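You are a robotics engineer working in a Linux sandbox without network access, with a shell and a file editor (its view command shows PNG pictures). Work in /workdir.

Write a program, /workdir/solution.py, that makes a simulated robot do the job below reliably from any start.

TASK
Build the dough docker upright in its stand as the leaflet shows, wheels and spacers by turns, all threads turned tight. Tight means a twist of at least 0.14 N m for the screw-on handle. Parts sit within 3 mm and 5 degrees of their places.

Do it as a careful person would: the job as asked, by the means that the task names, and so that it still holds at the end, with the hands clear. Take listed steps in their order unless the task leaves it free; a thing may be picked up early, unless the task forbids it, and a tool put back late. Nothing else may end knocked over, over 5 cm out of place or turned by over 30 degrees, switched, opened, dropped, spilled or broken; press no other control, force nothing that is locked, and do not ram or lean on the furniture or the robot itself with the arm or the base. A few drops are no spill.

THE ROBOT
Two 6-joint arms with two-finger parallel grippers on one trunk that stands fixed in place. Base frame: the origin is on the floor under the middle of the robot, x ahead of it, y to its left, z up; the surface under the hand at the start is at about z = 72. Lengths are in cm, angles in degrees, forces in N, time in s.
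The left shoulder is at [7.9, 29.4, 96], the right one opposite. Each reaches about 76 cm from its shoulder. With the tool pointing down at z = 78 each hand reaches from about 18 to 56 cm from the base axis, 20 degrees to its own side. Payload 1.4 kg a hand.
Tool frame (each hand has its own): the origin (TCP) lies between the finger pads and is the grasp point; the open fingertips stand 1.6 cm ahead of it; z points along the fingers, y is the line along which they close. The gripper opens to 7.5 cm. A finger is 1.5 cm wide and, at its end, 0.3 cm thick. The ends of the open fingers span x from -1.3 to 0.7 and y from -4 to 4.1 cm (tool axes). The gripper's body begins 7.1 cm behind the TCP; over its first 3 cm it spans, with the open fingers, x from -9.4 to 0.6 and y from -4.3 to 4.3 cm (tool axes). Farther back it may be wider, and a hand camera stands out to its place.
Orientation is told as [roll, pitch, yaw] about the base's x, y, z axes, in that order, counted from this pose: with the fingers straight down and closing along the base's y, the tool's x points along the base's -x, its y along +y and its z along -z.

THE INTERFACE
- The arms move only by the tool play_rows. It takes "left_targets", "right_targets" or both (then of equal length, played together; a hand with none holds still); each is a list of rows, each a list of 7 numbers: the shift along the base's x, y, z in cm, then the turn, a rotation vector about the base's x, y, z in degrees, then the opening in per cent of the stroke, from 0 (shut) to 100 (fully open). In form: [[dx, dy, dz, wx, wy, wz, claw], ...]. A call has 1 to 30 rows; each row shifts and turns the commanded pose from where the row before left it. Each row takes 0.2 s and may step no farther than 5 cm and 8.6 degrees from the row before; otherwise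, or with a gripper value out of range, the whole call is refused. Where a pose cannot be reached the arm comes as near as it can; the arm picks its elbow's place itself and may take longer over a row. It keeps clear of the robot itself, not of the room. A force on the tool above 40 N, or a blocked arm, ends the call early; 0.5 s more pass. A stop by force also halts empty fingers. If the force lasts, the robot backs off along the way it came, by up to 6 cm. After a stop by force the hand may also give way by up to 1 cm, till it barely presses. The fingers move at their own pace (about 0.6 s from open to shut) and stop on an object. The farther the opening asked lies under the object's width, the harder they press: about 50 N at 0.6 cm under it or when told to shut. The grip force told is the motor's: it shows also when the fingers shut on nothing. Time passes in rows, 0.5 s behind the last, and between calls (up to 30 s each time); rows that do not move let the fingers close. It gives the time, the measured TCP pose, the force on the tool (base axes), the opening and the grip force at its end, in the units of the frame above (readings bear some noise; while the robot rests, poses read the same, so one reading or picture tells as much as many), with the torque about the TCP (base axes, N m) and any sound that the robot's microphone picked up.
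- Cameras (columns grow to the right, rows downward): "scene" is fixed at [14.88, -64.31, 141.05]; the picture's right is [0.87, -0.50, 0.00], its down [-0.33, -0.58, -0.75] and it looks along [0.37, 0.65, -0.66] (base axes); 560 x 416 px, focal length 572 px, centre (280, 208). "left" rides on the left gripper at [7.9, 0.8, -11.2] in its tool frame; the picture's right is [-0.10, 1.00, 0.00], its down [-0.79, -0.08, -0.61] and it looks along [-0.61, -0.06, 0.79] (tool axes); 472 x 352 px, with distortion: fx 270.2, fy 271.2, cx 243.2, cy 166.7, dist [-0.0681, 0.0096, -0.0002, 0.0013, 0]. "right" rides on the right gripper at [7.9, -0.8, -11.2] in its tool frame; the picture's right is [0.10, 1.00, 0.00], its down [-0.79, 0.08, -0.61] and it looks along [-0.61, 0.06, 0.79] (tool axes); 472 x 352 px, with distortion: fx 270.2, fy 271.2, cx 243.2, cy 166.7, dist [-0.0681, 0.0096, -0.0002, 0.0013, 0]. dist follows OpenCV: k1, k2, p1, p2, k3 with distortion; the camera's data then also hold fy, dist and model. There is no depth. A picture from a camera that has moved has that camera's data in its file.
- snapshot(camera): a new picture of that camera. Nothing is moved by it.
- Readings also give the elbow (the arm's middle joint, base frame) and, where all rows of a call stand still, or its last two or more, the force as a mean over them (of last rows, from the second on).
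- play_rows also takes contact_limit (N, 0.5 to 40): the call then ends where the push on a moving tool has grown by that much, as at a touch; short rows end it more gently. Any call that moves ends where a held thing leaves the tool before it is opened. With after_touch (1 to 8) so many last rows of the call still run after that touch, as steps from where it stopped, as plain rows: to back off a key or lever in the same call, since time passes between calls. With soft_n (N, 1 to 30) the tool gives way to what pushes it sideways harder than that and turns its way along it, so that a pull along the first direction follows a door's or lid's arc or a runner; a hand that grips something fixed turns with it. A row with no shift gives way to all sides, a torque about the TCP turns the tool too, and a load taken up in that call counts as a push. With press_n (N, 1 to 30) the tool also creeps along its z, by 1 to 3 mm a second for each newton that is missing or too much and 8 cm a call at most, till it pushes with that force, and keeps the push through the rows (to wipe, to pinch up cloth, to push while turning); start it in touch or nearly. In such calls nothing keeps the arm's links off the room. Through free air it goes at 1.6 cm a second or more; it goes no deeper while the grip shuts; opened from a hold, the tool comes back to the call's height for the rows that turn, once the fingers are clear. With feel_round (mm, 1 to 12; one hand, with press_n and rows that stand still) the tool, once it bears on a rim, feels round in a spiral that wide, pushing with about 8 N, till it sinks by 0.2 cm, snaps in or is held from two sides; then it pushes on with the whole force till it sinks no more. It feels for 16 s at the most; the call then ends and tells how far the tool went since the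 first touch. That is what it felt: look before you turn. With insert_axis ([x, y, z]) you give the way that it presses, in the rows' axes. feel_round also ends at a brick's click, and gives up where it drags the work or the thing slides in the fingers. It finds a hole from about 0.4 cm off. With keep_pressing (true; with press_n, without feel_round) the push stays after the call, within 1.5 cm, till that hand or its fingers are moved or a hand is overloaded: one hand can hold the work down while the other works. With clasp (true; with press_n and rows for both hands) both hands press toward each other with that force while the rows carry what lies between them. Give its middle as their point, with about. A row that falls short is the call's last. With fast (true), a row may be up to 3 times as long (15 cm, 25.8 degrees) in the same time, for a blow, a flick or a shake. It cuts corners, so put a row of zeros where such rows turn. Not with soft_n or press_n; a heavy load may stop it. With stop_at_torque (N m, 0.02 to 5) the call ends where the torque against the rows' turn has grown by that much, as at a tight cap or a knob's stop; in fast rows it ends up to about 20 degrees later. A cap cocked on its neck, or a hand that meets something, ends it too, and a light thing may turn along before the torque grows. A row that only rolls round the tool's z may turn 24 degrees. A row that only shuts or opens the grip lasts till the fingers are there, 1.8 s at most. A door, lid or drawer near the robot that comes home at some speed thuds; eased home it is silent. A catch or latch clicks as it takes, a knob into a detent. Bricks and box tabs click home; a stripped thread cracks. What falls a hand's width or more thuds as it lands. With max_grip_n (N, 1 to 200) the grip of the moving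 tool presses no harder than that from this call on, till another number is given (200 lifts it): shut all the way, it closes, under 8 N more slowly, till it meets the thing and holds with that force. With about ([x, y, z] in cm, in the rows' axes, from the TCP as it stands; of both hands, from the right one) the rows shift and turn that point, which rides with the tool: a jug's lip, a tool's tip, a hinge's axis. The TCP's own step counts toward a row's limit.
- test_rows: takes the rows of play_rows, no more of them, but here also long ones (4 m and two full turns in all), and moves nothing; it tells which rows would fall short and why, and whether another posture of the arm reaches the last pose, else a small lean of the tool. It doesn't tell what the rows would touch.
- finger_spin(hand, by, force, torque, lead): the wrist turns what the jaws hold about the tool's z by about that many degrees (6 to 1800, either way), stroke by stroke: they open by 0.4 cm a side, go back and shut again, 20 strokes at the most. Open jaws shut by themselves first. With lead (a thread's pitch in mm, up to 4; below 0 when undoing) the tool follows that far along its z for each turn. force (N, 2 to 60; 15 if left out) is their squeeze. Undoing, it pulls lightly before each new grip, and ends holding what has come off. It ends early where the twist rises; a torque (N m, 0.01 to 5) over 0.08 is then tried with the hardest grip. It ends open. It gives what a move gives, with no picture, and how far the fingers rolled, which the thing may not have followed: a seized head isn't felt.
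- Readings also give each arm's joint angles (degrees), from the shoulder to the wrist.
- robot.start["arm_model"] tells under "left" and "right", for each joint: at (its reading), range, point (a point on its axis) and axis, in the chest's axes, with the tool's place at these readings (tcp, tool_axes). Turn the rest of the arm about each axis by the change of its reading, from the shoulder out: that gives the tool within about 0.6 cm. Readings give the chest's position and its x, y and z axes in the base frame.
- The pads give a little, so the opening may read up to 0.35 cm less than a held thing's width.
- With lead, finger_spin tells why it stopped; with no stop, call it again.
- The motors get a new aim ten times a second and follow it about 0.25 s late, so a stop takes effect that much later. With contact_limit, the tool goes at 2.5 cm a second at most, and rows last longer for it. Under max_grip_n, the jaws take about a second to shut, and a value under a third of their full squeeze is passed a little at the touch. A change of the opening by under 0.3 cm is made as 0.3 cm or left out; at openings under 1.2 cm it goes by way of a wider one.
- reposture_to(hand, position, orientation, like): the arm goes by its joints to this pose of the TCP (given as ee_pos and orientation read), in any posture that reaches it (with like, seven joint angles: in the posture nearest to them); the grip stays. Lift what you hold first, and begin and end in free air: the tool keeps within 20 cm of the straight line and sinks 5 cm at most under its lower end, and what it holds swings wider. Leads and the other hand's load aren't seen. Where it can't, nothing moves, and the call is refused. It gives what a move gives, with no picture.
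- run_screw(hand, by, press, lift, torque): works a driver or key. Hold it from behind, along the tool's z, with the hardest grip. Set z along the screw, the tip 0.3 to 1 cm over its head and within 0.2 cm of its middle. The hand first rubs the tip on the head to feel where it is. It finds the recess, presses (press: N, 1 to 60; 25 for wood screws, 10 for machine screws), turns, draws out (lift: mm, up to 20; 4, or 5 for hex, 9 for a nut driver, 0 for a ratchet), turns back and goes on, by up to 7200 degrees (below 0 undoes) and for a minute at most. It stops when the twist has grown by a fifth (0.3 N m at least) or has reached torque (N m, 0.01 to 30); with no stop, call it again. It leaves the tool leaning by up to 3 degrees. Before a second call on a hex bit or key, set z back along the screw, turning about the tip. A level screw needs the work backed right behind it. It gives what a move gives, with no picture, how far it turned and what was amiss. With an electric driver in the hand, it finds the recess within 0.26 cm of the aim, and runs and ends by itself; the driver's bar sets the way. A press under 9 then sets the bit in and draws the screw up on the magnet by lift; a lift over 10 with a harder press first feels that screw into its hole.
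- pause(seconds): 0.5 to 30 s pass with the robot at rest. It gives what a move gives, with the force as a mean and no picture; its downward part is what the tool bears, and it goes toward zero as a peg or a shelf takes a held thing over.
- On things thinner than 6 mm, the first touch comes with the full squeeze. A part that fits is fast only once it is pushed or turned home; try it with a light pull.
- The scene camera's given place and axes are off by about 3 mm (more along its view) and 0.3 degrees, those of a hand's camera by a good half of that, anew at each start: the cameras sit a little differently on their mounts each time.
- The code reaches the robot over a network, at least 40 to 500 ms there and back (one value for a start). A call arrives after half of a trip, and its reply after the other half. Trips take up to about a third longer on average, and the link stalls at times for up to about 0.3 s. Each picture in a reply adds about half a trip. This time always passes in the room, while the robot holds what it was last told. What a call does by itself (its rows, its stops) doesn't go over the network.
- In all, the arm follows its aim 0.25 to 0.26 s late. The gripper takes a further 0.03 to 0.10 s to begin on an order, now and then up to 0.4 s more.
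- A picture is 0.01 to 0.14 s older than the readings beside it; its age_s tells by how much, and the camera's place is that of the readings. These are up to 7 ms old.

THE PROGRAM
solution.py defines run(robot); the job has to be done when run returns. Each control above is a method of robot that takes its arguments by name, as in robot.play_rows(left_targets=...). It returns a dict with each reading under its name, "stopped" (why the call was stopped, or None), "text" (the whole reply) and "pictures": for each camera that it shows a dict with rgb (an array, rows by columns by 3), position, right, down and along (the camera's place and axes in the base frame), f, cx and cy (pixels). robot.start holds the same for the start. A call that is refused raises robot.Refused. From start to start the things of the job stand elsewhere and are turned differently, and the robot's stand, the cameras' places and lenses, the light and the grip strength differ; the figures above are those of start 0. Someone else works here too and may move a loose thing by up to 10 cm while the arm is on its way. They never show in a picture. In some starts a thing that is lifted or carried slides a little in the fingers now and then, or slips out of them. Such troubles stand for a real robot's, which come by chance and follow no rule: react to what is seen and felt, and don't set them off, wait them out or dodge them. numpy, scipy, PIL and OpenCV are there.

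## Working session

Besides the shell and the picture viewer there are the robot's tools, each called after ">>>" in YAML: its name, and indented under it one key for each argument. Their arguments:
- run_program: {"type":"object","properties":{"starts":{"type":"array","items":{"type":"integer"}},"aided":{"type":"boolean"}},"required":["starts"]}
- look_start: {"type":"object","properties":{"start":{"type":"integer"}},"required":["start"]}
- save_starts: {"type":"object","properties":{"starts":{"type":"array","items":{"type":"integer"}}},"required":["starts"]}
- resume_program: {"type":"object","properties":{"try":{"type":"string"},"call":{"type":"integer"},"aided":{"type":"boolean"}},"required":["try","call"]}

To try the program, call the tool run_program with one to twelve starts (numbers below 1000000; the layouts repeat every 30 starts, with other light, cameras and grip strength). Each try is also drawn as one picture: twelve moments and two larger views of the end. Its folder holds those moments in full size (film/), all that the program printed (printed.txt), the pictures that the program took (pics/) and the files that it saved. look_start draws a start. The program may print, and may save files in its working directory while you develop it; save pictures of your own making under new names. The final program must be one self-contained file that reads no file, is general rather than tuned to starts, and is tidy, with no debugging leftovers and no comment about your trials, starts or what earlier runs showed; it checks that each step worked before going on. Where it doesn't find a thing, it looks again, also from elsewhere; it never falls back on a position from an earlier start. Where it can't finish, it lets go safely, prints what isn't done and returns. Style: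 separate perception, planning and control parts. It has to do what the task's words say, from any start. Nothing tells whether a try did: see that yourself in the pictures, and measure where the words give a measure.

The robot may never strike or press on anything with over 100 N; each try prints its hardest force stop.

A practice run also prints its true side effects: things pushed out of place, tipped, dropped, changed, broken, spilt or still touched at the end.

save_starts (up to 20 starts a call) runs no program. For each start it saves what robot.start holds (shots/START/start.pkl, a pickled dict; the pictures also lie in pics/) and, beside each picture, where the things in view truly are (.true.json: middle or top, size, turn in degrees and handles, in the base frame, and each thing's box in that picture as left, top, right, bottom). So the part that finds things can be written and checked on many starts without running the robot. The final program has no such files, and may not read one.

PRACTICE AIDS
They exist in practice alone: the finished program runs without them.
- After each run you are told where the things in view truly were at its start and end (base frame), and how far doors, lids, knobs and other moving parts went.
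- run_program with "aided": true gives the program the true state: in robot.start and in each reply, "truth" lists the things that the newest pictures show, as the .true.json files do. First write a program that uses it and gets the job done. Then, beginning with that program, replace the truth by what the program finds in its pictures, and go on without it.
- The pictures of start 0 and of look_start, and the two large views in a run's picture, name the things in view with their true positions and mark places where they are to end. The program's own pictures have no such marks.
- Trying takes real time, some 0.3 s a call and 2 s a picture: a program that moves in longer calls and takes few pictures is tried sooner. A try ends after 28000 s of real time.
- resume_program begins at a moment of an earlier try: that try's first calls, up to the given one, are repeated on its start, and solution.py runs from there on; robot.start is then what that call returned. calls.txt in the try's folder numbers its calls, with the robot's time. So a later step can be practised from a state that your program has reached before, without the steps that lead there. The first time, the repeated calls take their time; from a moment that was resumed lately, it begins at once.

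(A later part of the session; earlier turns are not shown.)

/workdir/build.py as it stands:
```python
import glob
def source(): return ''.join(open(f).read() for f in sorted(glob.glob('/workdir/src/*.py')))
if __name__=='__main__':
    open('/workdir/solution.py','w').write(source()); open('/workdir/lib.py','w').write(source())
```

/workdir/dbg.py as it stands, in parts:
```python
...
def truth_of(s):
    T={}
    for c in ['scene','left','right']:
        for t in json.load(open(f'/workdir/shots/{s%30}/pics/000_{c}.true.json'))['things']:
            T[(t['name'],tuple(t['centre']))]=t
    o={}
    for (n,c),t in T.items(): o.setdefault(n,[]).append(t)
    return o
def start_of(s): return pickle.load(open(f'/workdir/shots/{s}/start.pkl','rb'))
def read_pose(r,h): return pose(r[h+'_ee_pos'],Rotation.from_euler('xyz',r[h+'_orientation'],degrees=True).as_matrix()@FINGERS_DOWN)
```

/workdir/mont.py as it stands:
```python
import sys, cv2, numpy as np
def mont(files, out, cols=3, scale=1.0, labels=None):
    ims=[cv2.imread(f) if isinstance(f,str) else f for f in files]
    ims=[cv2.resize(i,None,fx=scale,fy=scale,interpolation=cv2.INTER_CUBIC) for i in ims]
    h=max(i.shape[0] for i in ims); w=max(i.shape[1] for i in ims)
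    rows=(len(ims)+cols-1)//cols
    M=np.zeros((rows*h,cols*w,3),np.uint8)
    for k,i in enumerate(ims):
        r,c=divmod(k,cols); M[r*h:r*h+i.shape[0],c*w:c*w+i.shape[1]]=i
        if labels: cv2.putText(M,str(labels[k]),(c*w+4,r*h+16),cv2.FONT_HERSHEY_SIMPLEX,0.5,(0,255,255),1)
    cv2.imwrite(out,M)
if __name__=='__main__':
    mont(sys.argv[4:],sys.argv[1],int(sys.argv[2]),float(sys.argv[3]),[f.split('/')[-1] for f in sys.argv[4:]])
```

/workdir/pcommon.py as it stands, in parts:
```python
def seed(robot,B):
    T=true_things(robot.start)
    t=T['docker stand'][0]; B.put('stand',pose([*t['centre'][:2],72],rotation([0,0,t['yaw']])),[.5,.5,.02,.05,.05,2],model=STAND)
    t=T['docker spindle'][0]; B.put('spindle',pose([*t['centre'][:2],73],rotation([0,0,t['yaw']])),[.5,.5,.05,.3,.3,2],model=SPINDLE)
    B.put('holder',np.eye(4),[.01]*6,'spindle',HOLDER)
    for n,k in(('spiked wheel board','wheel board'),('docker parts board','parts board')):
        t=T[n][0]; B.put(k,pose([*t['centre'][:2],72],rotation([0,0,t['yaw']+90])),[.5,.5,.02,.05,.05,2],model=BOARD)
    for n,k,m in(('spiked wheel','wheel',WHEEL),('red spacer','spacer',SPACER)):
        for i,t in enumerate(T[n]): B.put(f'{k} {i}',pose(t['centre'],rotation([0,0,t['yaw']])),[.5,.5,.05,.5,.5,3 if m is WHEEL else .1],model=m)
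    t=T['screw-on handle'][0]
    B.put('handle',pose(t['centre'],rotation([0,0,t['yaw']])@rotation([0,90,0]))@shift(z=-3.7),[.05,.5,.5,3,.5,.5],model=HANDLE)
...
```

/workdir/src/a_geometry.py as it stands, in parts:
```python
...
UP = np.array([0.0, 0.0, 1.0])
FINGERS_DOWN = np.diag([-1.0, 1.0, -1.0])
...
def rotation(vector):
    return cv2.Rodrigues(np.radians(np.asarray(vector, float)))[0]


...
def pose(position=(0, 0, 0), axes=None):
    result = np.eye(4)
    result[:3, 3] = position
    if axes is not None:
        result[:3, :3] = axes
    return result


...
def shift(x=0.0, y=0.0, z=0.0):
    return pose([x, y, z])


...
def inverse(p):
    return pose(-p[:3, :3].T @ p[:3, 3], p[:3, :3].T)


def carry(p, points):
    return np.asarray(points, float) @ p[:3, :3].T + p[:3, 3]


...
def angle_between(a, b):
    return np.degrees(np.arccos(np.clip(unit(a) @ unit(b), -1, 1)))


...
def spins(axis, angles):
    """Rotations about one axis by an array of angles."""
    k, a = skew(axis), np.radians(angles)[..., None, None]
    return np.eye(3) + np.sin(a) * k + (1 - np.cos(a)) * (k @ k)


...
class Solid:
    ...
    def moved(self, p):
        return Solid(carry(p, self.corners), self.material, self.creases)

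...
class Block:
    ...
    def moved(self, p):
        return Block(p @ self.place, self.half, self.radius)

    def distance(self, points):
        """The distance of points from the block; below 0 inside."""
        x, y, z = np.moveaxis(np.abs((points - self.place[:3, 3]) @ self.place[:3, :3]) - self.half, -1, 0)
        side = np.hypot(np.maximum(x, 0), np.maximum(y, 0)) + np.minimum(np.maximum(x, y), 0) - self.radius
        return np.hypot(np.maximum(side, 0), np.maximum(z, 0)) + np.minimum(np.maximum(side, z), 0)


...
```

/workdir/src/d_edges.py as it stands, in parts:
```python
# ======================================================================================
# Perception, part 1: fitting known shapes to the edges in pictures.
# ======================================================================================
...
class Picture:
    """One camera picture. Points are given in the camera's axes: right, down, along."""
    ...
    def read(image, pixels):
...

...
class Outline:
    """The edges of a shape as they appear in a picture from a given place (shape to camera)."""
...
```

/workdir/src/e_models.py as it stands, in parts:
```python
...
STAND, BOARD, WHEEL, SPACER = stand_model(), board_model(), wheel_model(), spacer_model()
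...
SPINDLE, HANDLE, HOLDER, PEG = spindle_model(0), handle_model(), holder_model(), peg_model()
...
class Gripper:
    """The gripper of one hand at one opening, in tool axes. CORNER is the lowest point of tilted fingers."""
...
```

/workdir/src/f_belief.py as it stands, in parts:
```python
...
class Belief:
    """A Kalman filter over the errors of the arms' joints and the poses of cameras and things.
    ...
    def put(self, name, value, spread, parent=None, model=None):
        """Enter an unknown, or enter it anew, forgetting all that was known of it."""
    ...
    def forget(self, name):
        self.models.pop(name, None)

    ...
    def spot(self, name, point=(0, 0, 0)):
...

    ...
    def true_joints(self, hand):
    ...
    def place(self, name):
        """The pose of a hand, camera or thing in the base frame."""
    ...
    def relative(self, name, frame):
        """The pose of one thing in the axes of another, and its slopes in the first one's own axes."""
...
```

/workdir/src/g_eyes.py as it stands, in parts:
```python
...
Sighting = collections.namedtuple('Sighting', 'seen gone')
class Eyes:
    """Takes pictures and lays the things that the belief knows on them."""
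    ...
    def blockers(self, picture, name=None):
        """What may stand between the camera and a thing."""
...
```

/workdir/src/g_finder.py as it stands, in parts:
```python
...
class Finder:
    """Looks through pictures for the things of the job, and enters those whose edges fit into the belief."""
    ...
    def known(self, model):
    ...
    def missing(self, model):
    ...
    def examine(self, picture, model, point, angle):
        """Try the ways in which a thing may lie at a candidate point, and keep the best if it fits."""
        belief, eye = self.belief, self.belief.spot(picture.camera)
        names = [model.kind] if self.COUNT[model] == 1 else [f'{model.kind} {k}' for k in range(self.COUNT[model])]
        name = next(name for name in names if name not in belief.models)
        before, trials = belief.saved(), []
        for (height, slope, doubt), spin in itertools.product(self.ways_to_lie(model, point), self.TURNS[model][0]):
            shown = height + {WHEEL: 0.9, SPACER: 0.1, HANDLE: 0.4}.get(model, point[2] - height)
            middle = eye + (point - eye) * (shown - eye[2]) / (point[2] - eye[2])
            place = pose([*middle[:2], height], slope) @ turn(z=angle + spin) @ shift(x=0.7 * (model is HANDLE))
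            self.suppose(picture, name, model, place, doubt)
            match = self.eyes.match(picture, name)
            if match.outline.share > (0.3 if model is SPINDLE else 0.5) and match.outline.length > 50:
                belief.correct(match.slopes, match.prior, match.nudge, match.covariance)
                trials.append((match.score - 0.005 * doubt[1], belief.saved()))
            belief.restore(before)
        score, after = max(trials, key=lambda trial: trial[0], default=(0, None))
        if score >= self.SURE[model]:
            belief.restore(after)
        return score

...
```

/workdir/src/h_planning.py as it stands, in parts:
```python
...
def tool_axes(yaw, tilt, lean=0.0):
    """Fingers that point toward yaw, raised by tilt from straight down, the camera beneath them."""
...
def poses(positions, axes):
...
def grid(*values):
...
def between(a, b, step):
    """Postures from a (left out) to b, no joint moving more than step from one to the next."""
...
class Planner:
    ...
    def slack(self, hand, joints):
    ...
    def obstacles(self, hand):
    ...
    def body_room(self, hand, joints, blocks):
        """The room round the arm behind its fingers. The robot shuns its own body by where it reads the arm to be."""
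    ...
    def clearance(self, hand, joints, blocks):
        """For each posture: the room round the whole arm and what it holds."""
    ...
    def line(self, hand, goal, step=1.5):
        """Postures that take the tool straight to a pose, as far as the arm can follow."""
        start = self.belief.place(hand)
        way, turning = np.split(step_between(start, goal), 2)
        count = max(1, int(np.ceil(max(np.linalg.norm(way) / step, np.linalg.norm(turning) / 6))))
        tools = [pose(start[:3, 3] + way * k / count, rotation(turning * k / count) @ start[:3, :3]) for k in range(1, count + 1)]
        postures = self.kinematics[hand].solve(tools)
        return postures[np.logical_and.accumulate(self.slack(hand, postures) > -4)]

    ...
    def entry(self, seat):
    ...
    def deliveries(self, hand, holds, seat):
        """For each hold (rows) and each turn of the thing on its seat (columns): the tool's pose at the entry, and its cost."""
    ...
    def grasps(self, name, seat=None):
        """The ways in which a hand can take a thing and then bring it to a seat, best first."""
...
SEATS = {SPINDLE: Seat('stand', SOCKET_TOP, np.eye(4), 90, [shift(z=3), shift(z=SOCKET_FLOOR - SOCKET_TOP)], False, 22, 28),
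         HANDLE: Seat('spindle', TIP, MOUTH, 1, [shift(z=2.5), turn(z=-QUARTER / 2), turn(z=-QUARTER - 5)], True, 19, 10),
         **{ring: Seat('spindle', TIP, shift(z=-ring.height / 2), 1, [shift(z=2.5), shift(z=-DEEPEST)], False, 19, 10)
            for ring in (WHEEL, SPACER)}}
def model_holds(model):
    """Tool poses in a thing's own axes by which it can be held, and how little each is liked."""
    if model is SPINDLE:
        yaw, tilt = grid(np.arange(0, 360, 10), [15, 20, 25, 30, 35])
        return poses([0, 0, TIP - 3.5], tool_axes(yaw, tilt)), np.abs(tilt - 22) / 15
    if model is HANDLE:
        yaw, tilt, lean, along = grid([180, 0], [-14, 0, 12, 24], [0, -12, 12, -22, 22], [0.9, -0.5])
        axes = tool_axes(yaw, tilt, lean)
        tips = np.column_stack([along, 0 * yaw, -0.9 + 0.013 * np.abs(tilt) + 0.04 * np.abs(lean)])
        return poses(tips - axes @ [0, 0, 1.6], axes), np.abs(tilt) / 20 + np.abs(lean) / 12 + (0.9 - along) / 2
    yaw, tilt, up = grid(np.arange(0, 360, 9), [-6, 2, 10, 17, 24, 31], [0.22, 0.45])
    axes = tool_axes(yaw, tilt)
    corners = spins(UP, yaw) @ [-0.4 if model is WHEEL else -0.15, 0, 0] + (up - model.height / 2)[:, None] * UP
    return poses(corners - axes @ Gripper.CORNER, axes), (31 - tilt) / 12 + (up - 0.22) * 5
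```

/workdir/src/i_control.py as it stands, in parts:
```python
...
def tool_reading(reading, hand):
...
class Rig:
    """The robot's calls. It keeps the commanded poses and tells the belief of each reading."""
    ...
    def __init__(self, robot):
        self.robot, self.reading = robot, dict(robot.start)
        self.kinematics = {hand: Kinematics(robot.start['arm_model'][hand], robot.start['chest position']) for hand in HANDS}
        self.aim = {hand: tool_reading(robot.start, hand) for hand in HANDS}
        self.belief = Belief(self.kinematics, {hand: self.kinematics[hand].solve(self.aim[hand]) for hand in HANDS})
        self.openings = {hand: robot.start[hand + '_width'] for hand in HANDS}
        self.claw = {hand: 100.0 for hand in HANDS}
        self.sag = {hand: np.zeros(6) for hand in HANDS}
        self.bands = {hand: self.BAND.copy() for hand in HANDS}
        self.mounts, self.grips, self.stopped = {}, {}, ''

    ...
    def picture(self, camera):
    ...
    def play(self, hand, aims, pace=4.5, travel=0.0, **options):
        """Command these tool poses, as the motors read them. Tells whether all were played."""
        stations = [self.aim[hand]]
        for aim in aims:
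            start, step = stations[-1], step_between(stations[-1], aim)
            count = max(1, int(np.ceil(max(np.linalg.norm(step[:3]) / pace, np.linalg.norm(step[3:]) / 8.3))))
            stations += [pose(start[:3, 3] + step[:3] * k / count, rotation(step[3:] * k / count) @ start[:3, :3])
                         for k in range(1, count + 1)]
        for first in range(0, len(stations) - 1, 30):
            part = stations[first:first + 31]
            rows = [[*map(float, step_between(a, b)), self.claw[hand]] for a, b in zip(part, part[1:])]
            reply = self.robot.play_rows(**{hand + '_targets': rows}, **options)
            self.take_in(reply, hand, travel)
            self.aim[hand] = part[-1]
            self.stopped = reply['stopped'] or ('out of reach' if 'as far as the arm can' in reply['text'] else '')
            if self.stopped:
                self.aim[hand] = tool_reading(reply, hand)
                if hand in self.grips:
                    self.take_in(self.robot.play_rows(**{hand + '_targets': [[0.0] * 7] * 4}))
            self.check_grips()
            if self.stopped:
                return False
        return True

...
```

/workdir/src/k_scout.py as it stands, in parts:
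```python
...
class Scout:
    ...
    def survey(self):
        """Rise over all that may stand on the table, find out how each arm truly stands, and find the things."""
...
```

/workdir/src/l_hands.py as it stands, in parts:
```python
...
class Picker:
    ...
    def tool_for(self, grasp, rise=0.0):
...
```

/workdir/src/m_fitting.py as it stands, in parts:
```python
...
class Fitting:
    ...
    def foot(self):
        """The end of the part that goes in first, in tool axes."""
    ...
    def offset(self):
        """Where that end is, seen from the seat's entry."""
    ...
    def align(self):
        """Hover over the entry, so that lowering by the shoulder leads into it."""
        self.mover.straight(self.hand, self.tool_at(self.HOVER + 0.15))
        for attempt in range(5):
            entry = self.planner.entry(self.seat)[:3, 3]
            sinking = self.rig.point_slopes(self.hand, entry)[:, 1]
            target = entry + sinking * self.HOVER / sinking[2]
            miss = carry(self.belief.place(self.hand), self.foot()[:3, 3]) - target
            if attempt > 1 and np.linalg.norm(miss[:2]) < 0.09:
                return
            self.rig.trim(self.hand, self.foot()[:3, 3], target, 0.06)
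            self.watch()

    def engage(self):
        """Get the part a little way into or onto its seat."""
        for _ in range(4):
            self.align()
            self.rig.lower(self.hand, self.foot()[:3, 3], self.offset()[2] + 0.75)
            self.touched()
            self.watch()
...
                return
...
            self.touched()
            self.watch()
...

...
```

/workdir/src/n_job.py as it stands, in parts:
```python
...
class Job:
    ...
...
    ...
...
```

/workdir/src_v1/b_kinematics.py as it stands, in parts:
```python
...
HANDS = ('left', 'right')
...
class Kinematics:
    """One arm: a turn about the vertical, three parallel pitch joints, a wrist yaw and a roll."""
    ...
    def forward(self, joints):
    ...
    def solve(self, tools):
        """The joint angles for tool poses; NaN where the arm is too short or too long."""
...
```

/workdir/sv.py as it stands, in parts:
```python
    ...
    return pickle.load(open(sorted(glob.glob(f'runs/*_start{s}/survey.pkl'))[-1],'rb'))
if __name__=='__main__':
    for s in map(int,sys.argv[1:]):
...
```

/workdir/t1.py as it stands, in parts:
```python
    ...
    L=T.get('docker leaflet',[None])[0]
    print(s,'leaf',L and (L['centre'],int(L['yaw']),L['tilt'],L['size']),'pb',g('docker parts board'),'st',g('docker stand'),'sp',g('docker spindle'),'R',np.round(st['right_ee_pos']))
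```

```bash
            if self.offset()[2] < -self.CAUGHT and np.linalg.norm(self.offset()[:2]) < 0.35:
                return
            self.mover.straight(self.hand, self.tool_at(1.0))
            self.touched()
            self.watch()
        self.give_up('does not go onto its seat')

    def push(self, depth):
        """Go on to this depth. Where the part hangs, it is eased back and centred."""
        for _ in range(3):
            self.mover.straight(self.hand, self.tool_at(-depth), free=False, pace=0.6)
            self.touched()
            self.watch(both=False)
            if self.offset()[2] < 0.7 - depth:
                return True
            self.mover.straight(self.hand, self.tool_at(self.offset()[2] + 0.3), free=False)
        return False

    def give_up(self, reason):
        self.mover.straight(self.hand, self.tool_at(3.0), free=False, pace=1.0)
        raise Setback(f'the {self.model.kind} {reason}')


class Screwing:
    """Turns the engaged handle in quarter turns about the spindle, with a new grip for each."""

    PITCH = 0.125
    RISING, TIGHT = 0.25, 0.35

    def __init__(self, fitting):
        self.rig, self.belief, self.hand = fitting.rig, fitting.belief, fitting.hand
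        self.axis, self.first = self.belief.place('spindle'), self.belief.place(self.hand)
        self.feed, self.strokes = 0.0, 0

    def angle(self):
        return rotation_vector(inverse(self.axis) @ self.belief.place(self.hand) @ inverse(self.first) @ self.axis)[2]

    def swing_to(self, end, press=0.0, **options):
        start = self.angle()
        angles = np.linspace(start, end, 2 + int(abs(end - start) / 6.2))[1:]
        tools = [self.axis @ shift(z=-self.feed - press) @ turn(z=angle) @ inverse(self.axis) @ self.first for angle in angles]
        return self.rig.follow(self.hand, self.rig.kinematics[self.hand].solve(tools), **options)

    def regrip(self, angle):
        self.rig.set_fingers(self.hand, 5.5)
        self.swing_to(angle)
        if not self.rig.grip(self.hand, HANDLE.width):
            raise Dropped('the handle is no longer on the spindle')

    def resists(self):
        """Turn on slowly, and tell whether the twist grows to well over what counts as tight."""
        tool = self.belief.place(self.hand)
        axis = tool @ inverse(self.first) @ self.axis
        tools = [axis @ turn(z=-angle) @ inverse(axis) @ tool for angle in np.arange(1, 25) / 2]
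        self.rig.follow(self.hand, self.rig.kinematics[self.hand].solve(tools), free=False, stop_at_torque=self.TIGHT)
        return 'torque' in self.rig.stopped

    def tighten(self, strokes):
        """Tells whether the handle came tight within so many strokes."""
        for _ in range(strokes):
            for _ in range(3):
                if self.swing_to(-QUARTER, 0.05, free=False, stop_at_torque=self.RISING):
                    break
                if self.resists():
                    return True
            self.strokes += 1
            self.feed = min(self.feed + self.PITCH / 4, TIP - SHOULDER - 0.45)
            self.regrip(0.0)
        return False

    def undo(self):
        self.swing_to(0.0, free=False)
        for _ in range(self.strokes + 1):
            self.regrip(-QUARTER)
            self.feed = max(self.feed - self.PITCH / 4, 0.0)
            self.swing_to(0.0, free=False)
EOF
cat > src/n_job.py <<'EOF'


# ======================================================================================
# The job, part 4: its steps, in the leaflet's order.
# ======================================================================================

class Job:
    TRIES = 7

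    def __init__(self, robot):
        self.rig = Rig(robot)
        self.belief, self.eyes = self.rig.belief, Eyes(self.rig)
        self.planner, self.finder = Planner(self.belief, self.rig.openings), Finder(self.eyes)
        self.mover = Mover(self.rig, self.planner)
        self.scout = Scout(self.mover, self.finder)
        self.picker = Picker(self.scout)
        self.parts, self.count = [SPINDLE, *RINGS, HANDLE], 0

    def build(self):
        if 'stand' not in self.belief.models:
            self.scout.survey()
        while self.parts:
            self.persist(self.parts[0])
            self.finder.wanted[self.parts.pop(0)] -= 1

    def held(self):
        return next(((hand, name) for hand in HANDS for name in self.planner.held_by(hand)), None)

    def persist(self, model):
        """Fit one part, starting over after each setback."""
        for attempt in range(self.TRIES):
            try:
                if not self.held():
                    self.picker.take(model)
                elif attempt % 2 == 0 and model is not SPINDLE:
                    self.picker.lay_down(*self.held(), SEATS[model])
                    self.picker.take(model)
                fitting = Fitting(self.scout, *self.held())
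                fitting.present()
                fitting.engage()
                {SPINDLE: self.seat_spindle, HANDLE: self.screw_handle}.get(model, self.seat_ring)(fitting)
                return
            except Setback as setback:
                print(f'{setback}.')
                if isinstance(setback, Dropped) and self.fell_into_place(model):
                    return
        raise Setback(f'the {model.kind} could not be fitted')

    def clear_hands(self):
        for hand in sorted(HANDS, key=lambda hand: -np.linalg.norm(self.belief.spot(hand)[:2] - self.belief.spot('stand')[:2])):
            self.mover.park(hand)

    def fell_into_place(self, model):
        """After a part has slipped: take the hand away, and see whether the part went to its seat by itself."""
        hand, name = self.held()
        seat = SEATS[model]
        off = (inverse(self.planner.entry(seat)) @ self.belief.place(name) @ seat.foot)[:3, 3]
        self.finder.lose(name)
        if np.linalg.norm(off[:2]) < 3 and model is not HANDLE:
            self.mover.draw_back(hand, model.width + 2)
            self.clear_hands()
            return self.spindle_stands(hand) if model is SPINDLE else self.ring_is_on(model, hand, 0.0)
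        self.mover.draw_back(hand, STROKE)
        self.clear_hands()
        return False

    def shows(self, name, hand, height):
        """Whether a part of the docker is seen in its place, from where a hand is or from elsewhere."""
        if name in self.eyes.look(hand, 'stand', 'spindle', name):
            return True
        for looker in (other(hand), hand):
            views = self.planner.viewpoints(looker, self.belief.spot('stand', [0, 0, height]), 20, 30)
            if self.mover.visit(looker, views) and name in self.eyes.look(looker, 'stand', 'spindle', name):
                return True
            self.mover.park(looker)
        return False

    def spindle_stands(self, hand):
        self.belief.put('spindle', shift(z=SOCKET_FLOOR), [0.05, 0.05, 0.05, 0.7, 0.7, 1], 'stand', SPINDLE)
        if self.shows('spindle', hand, 12):
            return True
        self.finder.lose('spindle')
        return False

    def seat_spindle(self, fitting):
        if not fitting.push(SOCKET_TOP - SOCKET_FLOOR + 0.3) and fitting.offset()[2] > -2.5:
            fitting.give_up('jams in the stand')
        self.belief.attach('spindle', 'stand')
        self.mover.draw_back(fitting.hand, 4.0)
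        if not self.spindle_stands(fitting.hand):
            raise Setback('the spindle is not seen in the stand')
        self.clear_hands()

    def ring_is_on(self, ring, hand, spin):
        """See whether one more ring lies on the stack; if so it counts as part of the spindle from now on."""
        height = stack_top(self.count) + ring.height / 2
        self.belief.put('top ring', shift(z=height) @ turn(z=spin), [0.03, 0.03, 0.08, 0.5, 0.5, 10], 'spindle', ring)
        seen = self.shows('top ring', hand, SOCKET_FLOOR + height)
        self.belief.forget('top ring')
        if seen:
            self.count += 1
            self.belief.models['spindle'] = spindle_model(self.count)
        return seen

    def seat_ring(self, fitting):
        depth = min(DEEPEST, TIP - stack_top(self.count) - 0.3)
        if not fitting.push(2.5):
            fitting.give_up('hangs on the shoulder of the spindle')
        if depth > 3:
            fitting.push(depth)
        spin = heading(self.belief.relative(fitting.name, 'spindle')[0][:3, 0])
        self.finder.lose(fitting.name)
        self.mover.draw_back(fitting.hand, fitting.model.width + 1.5)
        self.belief.loosen('spindle', [0, 0, 0, 0.5, 0.5, 0.5])
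        if not self.ring_is_on(fitting.model, fitting.hand, spin):
            raise Setback(f'the {fitting.model.kind} is not seen on the stack')
        self.finder.last_seen.pop(fitting.model)
        self.clear_hands()

    def screw_handle(self, fitting):
        screwing, watcher = Screwing(fitting), other(fitting.hand)
        for _ in range(3):
            before = fitting.offset()[2]
            if not self.mover.park(watcher, wide=True):
                fitting.give_up('has no room to be turned')
            tight = screwing.tighten(30)
            self.belief.put('handle', inverse(screwing.first) @ screwing.axis @ shift(z=TIP + before) @ inverse(MOUTH),
                            [0.3, 0.1, 0.1, 3, 2, 2], fitting.hand)
            self.eyes.unsettle('stand')
            self.eyes.unsettle('spindle')
            fitting.post_watcher()
            fitting.watch()
            height = fitting.offset()[2]
            if tight and height < SHOULDER - TIP + 0.35:
                break
            if tight or height > before - 0.15:
                self.mover.park(watcher, wide=True)
                screwing.undo()
                fitting.give_up('does not run down its thread')
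        else:
            raise Setback('the handle does not come tight')
        self.belief.attach('handle', 'spindle')
        self.mover.draw_back(fitting.hand, STROKE)

    def let_go(self):
        """Lay down what a hand still holds, and take both hands away."""
        try:
            if self.held() and self.belief.models[self.held()[1]] is not SPINDLE:
                self.picker.lay_down(*self.held())
        except Setback as setback:
            print(f'{setback}.')
        for hand in HANDS:
            self.mover.park(hand)


def run(robot):
    job = Job(robot)
    try:
        job.build()
    except (Setback, robot.Refused) as trouble:
        print(f'Not done: {trouble}. Still to fit: {", ".join(part.kind for part in job.parts)}.')
    job.let_go()
EOF
python3 build.py && python3 -c "import lib"
```

```text
(no output)
```

```bash
cd /workdir && df -h . | tail -1 && cat > fake.py <<'EOF'
exec(open('dbg.py').read())
import sys,traceback
class Fake:
    class Refused(Exception): pass
    def __init__(self,s):
        self.start=start_of(s); self.K={h:Kinematics(self.start['arm_model'][h],self.start['chest position']) for h in HANDS}
        self.cmd={h:tool_reading(self.start,h) for h in HANDS}; self.q={h:self.K[h].solve(self.cmd[h]) for h in HANDS}; self.w={h:7.5 for h in HANDS}
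        self.mount={h:inverse(self.cmd[h])@Picture(self.start['pictures'][h]).pose for h in HANDS}; self.calls=self.pics=self.rows=self.strokes=0
        T=truth_of(s); self.T=[]; rng=np.random.default_rng(s)
        for n,m in(('docker stand',STAND),('docker spindle',SPINDLE),('spiked wheel board',BOARD),('docker parts board',BOARD),('spiked wheel',WHEEL),('red spacer',SPACER),('screw-on handle',HANDLE)):
            for t in T.get(n,[]):
                c=np.array(t['centre']); R=rotation([0,0,t['yaw']+90*(m is BOARD) if m is not HANDLE else rng.uniform(0,360)])
                if m in(STAND,BOARD,SPINDLE): c[2]=72+(m is SPINDLE)
                self.T.append([m,pose(c,R),t['tilt']])
        boards=[p for m,p,_ in self.T if m is BOARD]
        for e in self.T:
            if e[0] in(WHEEL,SPACER,HANDLE):
                tilt=abs(90-e[2]) if e[0] is HANDLE else min(e[2],180-e[2])
                if tilt>2 and boards:
                    b=min(boards,key=lambda b:np.linalg.norm(b[:2,3]-e[1][:2,3])); l=carry(inverse(b),e[1][:3,3])[:2]; k=np.argmax(np.abs(l)-[16,13.5]); out=b[:3,k]*np.sign(l[k])
                    e[1]=pose(e[1][:3,3],rotation(np.cross(UP,out)*tilt)@e[1][:3,:3])
        self.short={m.kind:c-sum(e[0] is m for e in self.T) for m,c in Finder.COUNT.items() if c>sum(e[0] is m for e in self.T)}
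        for m,c in Finder.COUNT.items():
            while sum(e[0] is m for e in self.T)<c and m is not BOARD:
                p=np.array([rng.uniform(25,55),rng.uniform(15,48)*(1 if m is WHEEL else -1),0])
                d=min(BOARD.blocks[0].moved(b).distance(p+[0,0,72.99]) for b in boards)
                if min(np.linalg.norm(e[1][:2,3]-p[:2]) for e in self.T if e[0] is not BOARD)>9 and (d>4 or d<0): self.T.append([m,pose(p+[0,0,72+(d<0)+m.height/2]),0])
    def play_rows(self,stop_at_torque=None,**k):
        self.calls+=1; stopped=None; text=''
        for h in HANDS:
            rows=k.get(h+'_targets',[]); assert len(rows)<=30
            for r in rows:
                self.rows+=1; assert np.linalg.norm(r[:3])<=5 and np.linalg.norm(r[3:6])<=8.6 and 0<=r[6]<=100
                self.cmd[h]=pose(self.cmd[h][:3,3]+r[:3],rotation(r[3:6])@self.cmd[h][:3,:3]); q=self.K[h].solve(self.cmd[h])
                if np.isnan(q).any() or (q<self.K[h].range[:,0]).any() or (q>self.K[h].range[:,1]).any(): text='as far as the arm can'; print('   LIMIT',h,q); self.cmd[h]=self.K[h].forward(self.q[h]); break
                b=Rig.BAND*[1,np.linalg.norm(self.cmd[h][:2,3]-self.K[h].points[0][:2])/50,1,1,1,1]; self.q[h]=np.clip(self.q[h],q-b,q+b); self.w[h]=r[6]*.075
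            if rows and self.w[h]==0:
                B=self.job.belief; p=self.K[h].forward(self.q[h])[:3,3]
                near=[(min(b.moved(B.place(n)).distance(p) for b in m.blocks)-(m is HANDLE)*0-(B.parents[n]==h)*9,m.width) for n,m in B.models.items() if m.width]
                self.w[h]=min(near)[1]-.08
        if stop_at_torque:
            self.strokes+=1
            if self.strokes>24: stopped='the torque grew'; self.cmd={h:self.K[h].forward(self.q[h]) for h in HANDS}
        r=dict(stopped=stopped,text=text,time_s=self.rows*.2+self.calls*.7)
        for h in HANDS:
            T=self.K[h].forward(self.q[h]); r[h+'_ee_pos']=T[:3,3]; r[h+'_orientation']=Rotation.from_matrix(T[:3,:3]@FINGERS_DOWN.T).as_euler('xyz',degrees=True); r[h+'_width']=self.w[h]
        return r
    def snapshot(self,camera):
        self.pics+=1; d=dict(self.start['pictures'][camera])
        if camera in HANDS:
            C=self.K[camera].forward(self.q[camera])@self.mount[camera]; d.update(position=C[:3,3],right=C[:3,0],down=C[:3,1],along=C[:3,2])
        return dict(pictures={camera:d})
def outline(eyes,picture,name):
    return Outline(picture,eyes.belief.models[name].shape,eyes.belief.relative(name,picture.camera)[0],eyes.blockers(picture,name))
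def sight(self,picture,name):
    if name in HANDS: return Sighting(True,False)
    o=outline(self,picture,name); return Sighting(o.length>40,False)
Eyes.sight=sight
def search(self,picture,model):
    B=self.belief
    for e in list(self.eyes.rig.robot.T):
        if e[0] is model and self.missing(model):
            name=next(n for n in([model.kind] if self.COUNT[model]==1 else [f'{model.kind} {k}' for k in range(5)]) if n not in B.models)
            B.put(name,e[1],[.01]*6,None,model); o=outline(self.eyes,picture,name)
            if o.share>(.3 if model is SPINDLE else .6) and o.length>50:
                self.eyes.rig.robot.T=[x for x in self.eyes.rig.robot.T if x is not e]
                if model is SPINDLE: B.put('holder',e[1],[.01]*6,None,HOLDER)
            else: B.forget(name)
Finder.search=search; Belief.doubt=lambda *a:np.zeros(6)
def wrap_note(cls,name,fn):
    f=getattr(cls,name)
    def g(self,*a,**k):
        r=f(self,*a,**k); fn(self,r,*a); return r
    setattr(cls,name,g)
OUT=[]
wrap_note(Picker,'pick',lambda self,r,*a:OUT.append('%s:%s%.1f'%(r.name[:3],r.hand[0],r.cost)))
wrap_note(Picker,'lay_down',lambda self,r,*a:OUT.append('LAY'))
wrap_note(Scout,'survey',lambda self,r,*a:OUT.append('S%d'%self.rig.robot.pics))
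wrap_note(Mover,'visit',lambda self,r,*a:r or OUT.append('!'+sys._getframe(2).f_code.co_name))
if __name__=='__main__':
  for s in map(int,sys.argv[1:]):
    t=time.time(); r=Fake(s); job=r.job=Job(r); OUT.clear()
    try: job.build(); job.let_go()
    except Setback as e: print('NOT DONE',e)
    except Exception: traceback.print_exc()
    print(s,*OUT,'calls',r.calls,'pics',r.pics,'t %d'%(r.rows*.2+r.calls*.7),'%.0fs'%(time.time()-t),flush=True)
EOF
timeout 550 python3 fake.py 0 1 2>&1 | tail -30
```

```text
/dev/vda        252G  2.1G   80G   3% /
a part slipped out of the left hand.
a part slipped out of the right hand.
a part slipped out of the left hand.
a part slipped out of the right hand.
no handle was found.
no handle was found.
no handle was found.
no handle was found.
no handle was found.
no handle was found.
NOT DONE the handle could not be fitted
0 S10 spi:r0.8 whe:l0.1 spa:l0.1 whe:l0.1 spa:r0.1 whe:l0.1 spa:l0.1 whe:l0.5 spa:r0.6 whe:l0.9 han:r1.6 calls 359 pics 225 t 950 36s
a part slipped out of the left hand.
a part slipped out of the right hand.
a part slipped out of the left hand.
a part slipped out of the right hand.
a part slipped out of the left hand.
a part slipped out of the right hand.
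a part slipped out of the left hand.
a part slipped out of the left hand.
a part slipped out of the left hand.
a part slipped out of the right hand.
no handle was found.
no handle was found.
no handle was found.
no handle was found.
no handle was found.
no handle was found.
NOT DONE the handle could not be fitted
1 S10 spi:r0.6 whe:l0.1 spa:r0.0 whe:l0.1 spa:r0.0 whe:l0.1 spa:r0.1 whe:l0.1 spa:l0.1 whe:l0.1 han:r1.4 LAY han:r1.4 calls 371 pics 234 t 984 34s
```

```bash
cd /workdir && cat > t3.py <<'EOF'
exec(open('fake.py').read().split("if __name__")[0])
def chk(self):
    for hand,width in self.grips.items():
        if self.openings[hand]<width/2: traceback.print_stack(limit=7); print(self.openings,self.grips,self.belief.parents); sys.exit()
Rig.check_grips=chk
r=Fake(0); job=r.job=Job(r); job.build()
EOF
python3 t3.py 2>&1 | cut -c1-600 | tail -20
```

```text
  File "lib", line 1810, in present
  File "lib", line 1564, in go
  File "<string>", line 73, in g
  File "lib", line 1550, in visit
  File "lib", line 1484, in follow
  File "lib", line 1458, in play
  File "/workdir/t3.py", line 4, in chk
    if self.openings[hand]<width/2: traceback.print_stack(limit=7); print(self.openings,self.grips,self.belief.parents); sys.exit()
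{'left': 0.92, 'right': 4.0} {'left': 5.4} {'left offset': None, 'left play': None, 'right offset': None, 'right play': None, 'scene camera': None, 'right camera': 'right', 'left camera': 'left', 'stand': None, 'board 0': None, 'spindle': 'stand', 'holder': None, 'wheel 0': None, 'wheel 1': None, 'wheel 2': None, 'spacer 0': None, 'spacer 1': None, 'spacer 2': None, 'handle': None, 'peg': 'board 0', 'board 1': None, 'spacer 3': None, 'wheel 3': 'left', 'wheel 4': None}
```

```bash
cd /workdir && sed -i 's/-(m is HANDLE)\*0-(B.parents\[n\]==h)\*9/-(B.parents[n]==h)*99/' fake.py && (timeout 560 python3 fake.py 0 1 2 3 4 5 6 7 8 9 10 11 12 13 14 > a.txt 2>&1 & timeout 560 python3 fake.py 15 16 17 18 19 20 21 22 23 24 25 26 27 28 29 > b.txt 2>&1; wait); cat a.txt b.txt | uniq -c | cut -c5-260
```

```text
  1 0 S10 spi:r0.8 whe:l0.1 spa:l0.1 whe:l0.1 spa:r0.1 whe:l0.1 spa:l0.1 whe:l0.5 spa:r0.6 whe:l0.9 han:r1.6 calls 328 pics 171 t 737 19s
  1 1 S10 spi:r0.6 whe:l0.1 spa:r0.0 whe:l0.1 spa:r0.0 whe:l0.1 spa:r0.1 whe:l0.1 spa:l0.1 whe:l0.1 han:r1.4 LAY han:r1.4 calls 337 pics 177 t 754 16s
  1 2 S11 spi:r0.4 whe:l0.1 spa:r0.0 whe:l0.1 spa:l0.0 whe:l0.1 spa:r0.1 whe:l0.5 spa:l0.1 whe:l1.0 han:r2.8 calls 325 pics 171 t 757 22s
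  1 the spindle does not go onto its seat.
  1 3 S10 spi:r0.5 whe:l0.0 spa:l0.0 whe:r0.1 spa:r0.0 whe:l0.1 spa:r0.0 whe:l0.2 spa:r0.1 whe:l1.1 han:l4.7 calls 348 pics 192 t 786 20s
  7 the spindle does not go onto its seat.
  1 NOT DONE the spindle could not be fitted
  1 4 S10 spi:r0.2 calls 167 pics 140 t 279 5s
  1 5 S10 spi:r0.2 whe:r0.0 spa:l0.0 whe:l0.1 spa:r0.0 whe:r0.1 spa:r0.1 whe:l0.1 spa:l1.3 whe:l1.0 han:r2.5 calls 325 pics 171 t 750 22s
  7 the spindle does not go onto its seat.
  1 NOT DONE the spindle could not be fitted
  1 6 S10 spi:r0.6 calls 167 pics 140 t 295 5s
  1 7 S10 spi:r0.4 whe:r0.0 spa:r0.1 whe:l0.0 spa:l0.1 whe:l0.0 spa:r0.1 whe:r0.1 spa:l0.3 whe:l0.8 han:r2.1 calls 321 pics 170 t 740 22s
  1 8 S10 spi:r0.5 whe:l0.0 spa:r0.1 whe:l0.1 spa:r0.1 whe:l0.1 spa:r0.9 whe:l0.2 spa:l2.5 whe:l1.2 han:r2.1 calls 325 pics 170 t 750 22s
  1 9 S10 spi:r0.2 whe:r0.1 spa:r0.0 whe:l0.1 spa:r0.1 whe:l0.1 spa:r0.1 whe:l0.2 spa:l0.2 whe:l1.3 han:r3.4 calls 321 pics 170 t 746 22s
  7 the spindle does not go onto its seat.
  1 NOT DONE the spindle could not be fitted
  1 10 S10 spi:r0.6 calls 167 pics 140 t 284 5s
  1 11 S10 spi:r0.3 whe:l0.0 spa:l0.1 whe:r0.1 spa:l0.2 whe:l0.1 spa:r0.3 whe:l0.1 spa:r2.0 whe:l0.9 han:r0.2 LAY han:r2.6 calls 340 pics 177 t 776 21s
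  1 12 S10 spi:r0.5 whe:l0.0 spa:l0.0 whe:r0.1 spa:r0.1 whe:l0.1 spa:l0.1 whe:l0.1 spa:r0.1 whe:l0.9 han:r2.9 calls 327 pics 171 t 744 21s
  7 the spindle does not go onto its seat.
  1 NOT DONE the spindle could not be fitted
  1 13 S10 spi:r0.4 calls 167 pics 140 t 287 5s
  7 the spindle does not go onto its seat.
  1 NOT DONE the spindle could not be fitted
  1 14 S10 spi:r0.6 calls 167 pics 140 t 285 5s
  7 the spindle does not go onto its seat.
  1 NOT DONE the spindle could not be fitted
  1 15 S10 spi:r0.5 calls 167 pics 140 t 286 6s
  7 the spindle does not go onto its seat.
  1 NOT DONE the spindle could not be fitted
  1 16 S10 spi:r0.4 calls 167 pics 140 t 281 5s
  7 the spindle does not go onto its seat.
  1 NOT DONE the spindle could not be fitted
  1 17 S10 spi:r0.6 calls 167 pics 140 t 287 6s
  7 the spindle does not go onto its seat.
  1 NOT DONE the spindle could not be fitted
  1 18 S10 spi:r0.6 calls 171 pics 140 t 299 13s
  1 19 S10 spi:r0.2 whe:r0.1 spa:r0.0 whe:l0.1 spa:r0.0 whe:l0.1 spa:r0.1 whe:l0.1 spa:r0.8 whe:l0.9 han:r1.8 calls 324 pics 170 t 741 17s
  1 no hand can get at the wheel.
  6 no wheel was found.
  1 NOT DONE the wheel could not be fitted
  1 20 S10 spi:r0.5 whe:l0.1 spa:l0.0 whe:l0.1 spa:r0.1 whe:l0.2 spa:r0.3 whe:l0.3 spa:r0.8 calls 367 pics 293 t 994 30s
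  2 there is no free way to the wheel.
  1 21 S11 spi:r0.7 whe:l0.1 spa:l0.1 whe:l0.1 spa:r0.1 whe:l0.1 spa:r0.1 !go !go whe:l0.8 spa:l0.3 whe:l0.9 han:r1.5 calls 330 pics 172 t 757 22s
  1 22 S10 spi:r0.2 whe:l0.0 spa:r0.0 whe:r0.0 spa:l0.1 whe:r0.1 spa:l0.1 whe:l0.1 spa:r0.6 whe:l1.0 han:r2.2 calls 323 pics 170 t 739 24s
  1 23 S10 spi:r0.3 whe:r0.1 spa:l0.0 whe:l0.1 spa:l0.1 whe:l0.1 spa:r0.1 whe:l0.1 spa:r0.3 whe:l1.0 han:r1.9 calls 324 pics 170 t 745 22s
  7 the spindle does not go onto its seat.
  1 NOT DONE the spindle could not be fitted
  1 24 S10 spi:r0.4 calls 167 pics 140 t 275 4s
  1 25 S10 spi:r0.7 whe:l0.1 spa:r0.0 whe:l0.1 spa:r0.1 whe:l0.1 spa:r0.4 whe:l0.4 spa:r1.0 whe:l1.0 han:l2.4 calls 325 pics 171 t 749 16s
  1 26 S10 spi:r0.2 whe:l0.0 spa:r0.0 whe:l0.1 spa:r0.0 whe:l0.1 spa:l0.0 whe:l0.1 spa:l0.1 whe:l0.9 han:r2.0 calls 326 pics 170 t 748 19s
  7 the spindle does not go onto its seat.
  1 NOT DONE the spindle could not be fitted
  1 27 S10 spi:r0.6 calls 167 pics 140 t 285 5s
  1 28 S10 spi:r0.5 whe:l0.0 spa:l0.0 whe:r0.0 spa:r0.0 whe:l0.1 spa:r0.0 whe:l0.1 spa:l0.3 whe:l1.0 han:r4.3 calls 327 pics 171 t 738 22s
  1 29 S10 spi:r0.6 whe:r0.0 spa:r0.1 whe:l0.1 spa:r0.4 whe:l0.1 spa:r0.9 whe:l0.1 spa:r1.3 whe:l0.5 han:r0.1 LAY han:r2.0 calls 338 pics 177 t 760 17s
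```

```bash
cd /workdir && python3 - <<'EOF'
def sub(path, old, new, count=1):
    s=open(path).read(); assert old in s,(path,old); open(path,'w').write(s.replace(old,new,count))
f='src/m_fitting.py'
sub(f,'''            target = entry + sinking * self.HOVER / sinking[2]
            miss = carry(self.belief.place(self.hand), self.foot()[:3, 3]) - target
            if attempt > 1 and np.linalg.norm(miss[:2]) < 0.09:
                return
''','''            foot = carry(self.belief.place(self.hand), self.foot()[:3, 3])
            target = entry + sinking / sinking[2] * np.clip(foot[2] - entry[2], self.HOVER - 0.1, self.HOVER + 0.1)
            if attempt > 1 and np.linalg.norm((foot - target)[:2]) < 0.09:
                return
''')
sub(f,"self.offset()[2] + 0.75)","self.offset()[2] + (0.55 if self.model is SPINDLE else 0.75))")
sub(f,"np.linalg.norm(self.offset()[:2]) < 0.35","np.linalg.norm(self.offset()[:2]) < 0.6")
EOF
cat > t3.py <<'EOF'
exec(open('fake.py').read().split("if __name__")[0])
for s in (20,21):
    r=Fake(s); job=r.job=Job(r); job.scout.survey(); B=job.belief; P=job.planner
    print(s,r.short,[ (b.place[:3,3]) for b in P.keep_out],truth_of(s)['docker leaflet'][0]['centre'])
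    for n in job.finder.known(WHEEL):
        G=P.grasps(n); print(n,B.spot(n),angle_between(UP,B.place(n)[:3,2]),len(G),G and P.clearance(G[0].hand,P.kinematics[G[0].hand].solve([shift(z=5)@B.place(n)@G[0].hold]),P.keep_out))
for s in range(30):
    T=truth_of(s); print(s,[(int(np.hypot(t['centre'][0]-7.9,t['centre'][1]-29.4)),t['tilt']) for t in T.get('spiked wheel',[]) if np.hypot(t['centre'][0]-7.9,t['centre'][1]-29.4)>50],end=' ')
EOF
python3 t3.py 2>&1 | cut -c1-900 | tail -20
```

```text
20 {} [array([ 78.29, -27.6 ,  76.84])] [73.8, -33.1, 85.3]
wheel 0 [49.1 10.  73.7] 26.00000000023495 197 [2.5]
wheel 1 [37.1  9.1 73.5] 19.00000000033281 530 [2.5]
wheel 2 [38.5 28.2 73.9] 0.00011459347208369784 608 [2.5]
wheel 3 [62.4 29.9 73.6] 22.000000000283645 0 []
wheel 4 [49.  21.1 73.9] 0.00011459665254114654 604 [2.5]
21 {} [array([ 69.39, -13.7 ,  76.84])] [71.9, -1.6, 85.3]
wheel 0 [32.6 24.5 73.9] 0.00011459347208369784 616 [2.5]
wheel 1 [38.9 37.7 73.9] 0.00011459665254114654 608 [2.5]
wheel 2 [42.4 29.3 73.9] 0.00011459347208369784 612 [2.5]
wheel 3 [29.4 37.8 73.9] 0.00011459665254114654 508 [2.5]
wheel 4 [52.8 40.7 73.5] 19.00000000033281 94 [2.5]
0 [(50, 0)] 1 [(55, 0)] 2 [] 3 [] 4 [] 5 [] 6 [] 7 [] 8 [] 9 [] 10 [] 11 [] 12 [] 13 [] 14 [] 15 [] 16 [] 17 [] 18 [] 19 [] 20 [(54, 22)] 21 [] 22 [] 23 [] 24 [] 25 [] 26 [(50, 19)] 27 [] 28 [] 29 [(52, 0)] 
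```

```bash
cd /workdir && python3 - <<'EOF'
def sub(path, old, new, count=1):
    s=open(path).read(); assert old in s,(path,old); open(path,'w').write(s.replace(old,new,count))
f='src/h_planning.py'
s=open(f).read()
s=s[:s.index("    yaw, tilt, up = grid(np.arange(0, 360, 9)")]+'''    yaw, tilt, up = grid(np.arange(0, 360, 9), np.arange(-4, 53, 7), [0.22, 0.45])
    axes, back = tool_axes(yaw, tilt), (0.4 if model is WHEEL else 0.15) - 0.02 * np.maximum(tilt - 31, 0)
    corners = spins(UP, yaw)[:, :, 0] * -back[:, None] + (up - model.height / 2)[:, None] * UP
    return poses(corners - axes @ Gripper.CORNER, axes), np.maximum((31 - tilt) / 12, (tilt - 31) / 7) + (up - 0.22) * 5
'''
open(f,'w').write(s)
EOF
cat > t3.py <<'EOF'
exec(open('fake.py').read().split("if __name__")[0])
def dbg(self,r,hand,goal):
    if r is None:
        s=self.belief.true_joints(hand); bl=self.obstacles(hand); print('NOPATH',hand,s,goal,self.kinematics[hand].forward(goal)[:3,3],self.clearance(hand,np.array([s,goal]),bl)); Q=between(s,goal,6); print(self.clearance(hand,Q,bl),self.clearance(hand,Q,[]))
wrap_note(Planner,'path',dbg)
def pk(self,r,*a):
    if r.name=='handle':
        print(r.hand,r.hold[:3,2],r.hold[:3,3]); seat=SEATS[HANDLE]; T,c=self.planner.deliveries(r.hand,r.hold[None],seat); k=np.argmin(c[0]); E=self.planner.entry(seat)
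        q=self.planner.kinematics[r.hand].solve([E@m@inverse(E)@T[0,k] for m in seat.moves]); print(c[0,k],q,self.planner.slack(r.hand,q),self.planner.body_room(r.hand,q,[]),self.planner.kinematics[r.hand].solve(self.tool_for(r,-5)))
wrap_note(Picker,'pick',pk)
for s in (21,3,28):
    r=Fake(s); job=r.job=Job(r); job.build()
print(r.K['left'].range)
EOF
python3 t3.py 2>&1 | cut -c1-400 | tail -40
```

```text
NOPATH right [-6.87 -1.3  98.37 77.91 89.83 -1.87] [64.1  67.06 44.83 37.12 90.56  0.94] [32.25 23.82 79.87] [2.5  1.89]
[ 2.5   2.5   2.5   2.5   2.5   2.5   2.5   2.5   2.2  -0.22 -0.04  1.89] [2.5 2.5 2.5 2.5 2.5 2.5 2.5 2.5 2.5 2.5 2.5 2.5]
there is no free way to the wheel.
NOPATH right [-6.87 -1.3  98.37 77.91 89.83 -1.87] [ 66.68  72.65  33.18  46.83 105.23  26.95] [31.98 24.05 79.87] [2.5 2.5]
[ 2.5   2.5   2.5   2.5   2.5   2.5   2.5   2.5   2.5   0.78 -0.24 -0.63  2.5 ] [2.5 2.5 2.5 2.5 2.5 2.5 2.5 2.5 2.5 2.5 2.5 2.5 2.5]
there is no free way to the wheel.
right [ 0.  0. -1.] [0.9 0.  0.7]
1.1407532122356816 [[ 37.51  26.71 113.37 -50.08  24.51  -0.  ]
 [ 54.12  17.62 135.07 -62.7   86.11   0.  ]
 [ 73.32  30.11 115.09 -55.21 155.32  -0.  ]] [14.51 25.3  14.68] [2.5 2.5 2.5] [ 38.8   48.47  90.59  40.93  90.   -62.4 ]
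left [-0.   -0.37 -0.93] [0.9  0.6  1.46]
2.388370334122066 [[ 67.19  16.54 128.57 -55.11 166.19   0.01]
 [ 48.67   3.22 153.82 -67.05 102.66   0.  ]
 [ 21.46  15.82 137.72 -63.56  25.46   0.01]] [ 3.81  9.18 15.46] [2.5 2.5 2.5] [ 52.69  69.39  51.3   37.43  87.58 -96.01]
right [ 0.24 -0.   -0.97] [-0.89  0.    0.83]
1.577268394282985 [[ 29.17   3.   120.62  -5.79  31.2  -24.31]
 [ 49.11  -7.58 141.15 -29.55  93.02   0.76]
 [ 68.38  10.5  115.17   3.81 157.63  37.31]] [21.2  21.85 12.37] [2.5 2.5 2.5] [  18.5    27.26  137.17   11.13  103.29 -108.68]
[[-148.  173.]
 [ -88.  118.]
 [   2.  175.]
 [ -88.   88.]
 [   2.  178.]
 [-118.  118.]]
```

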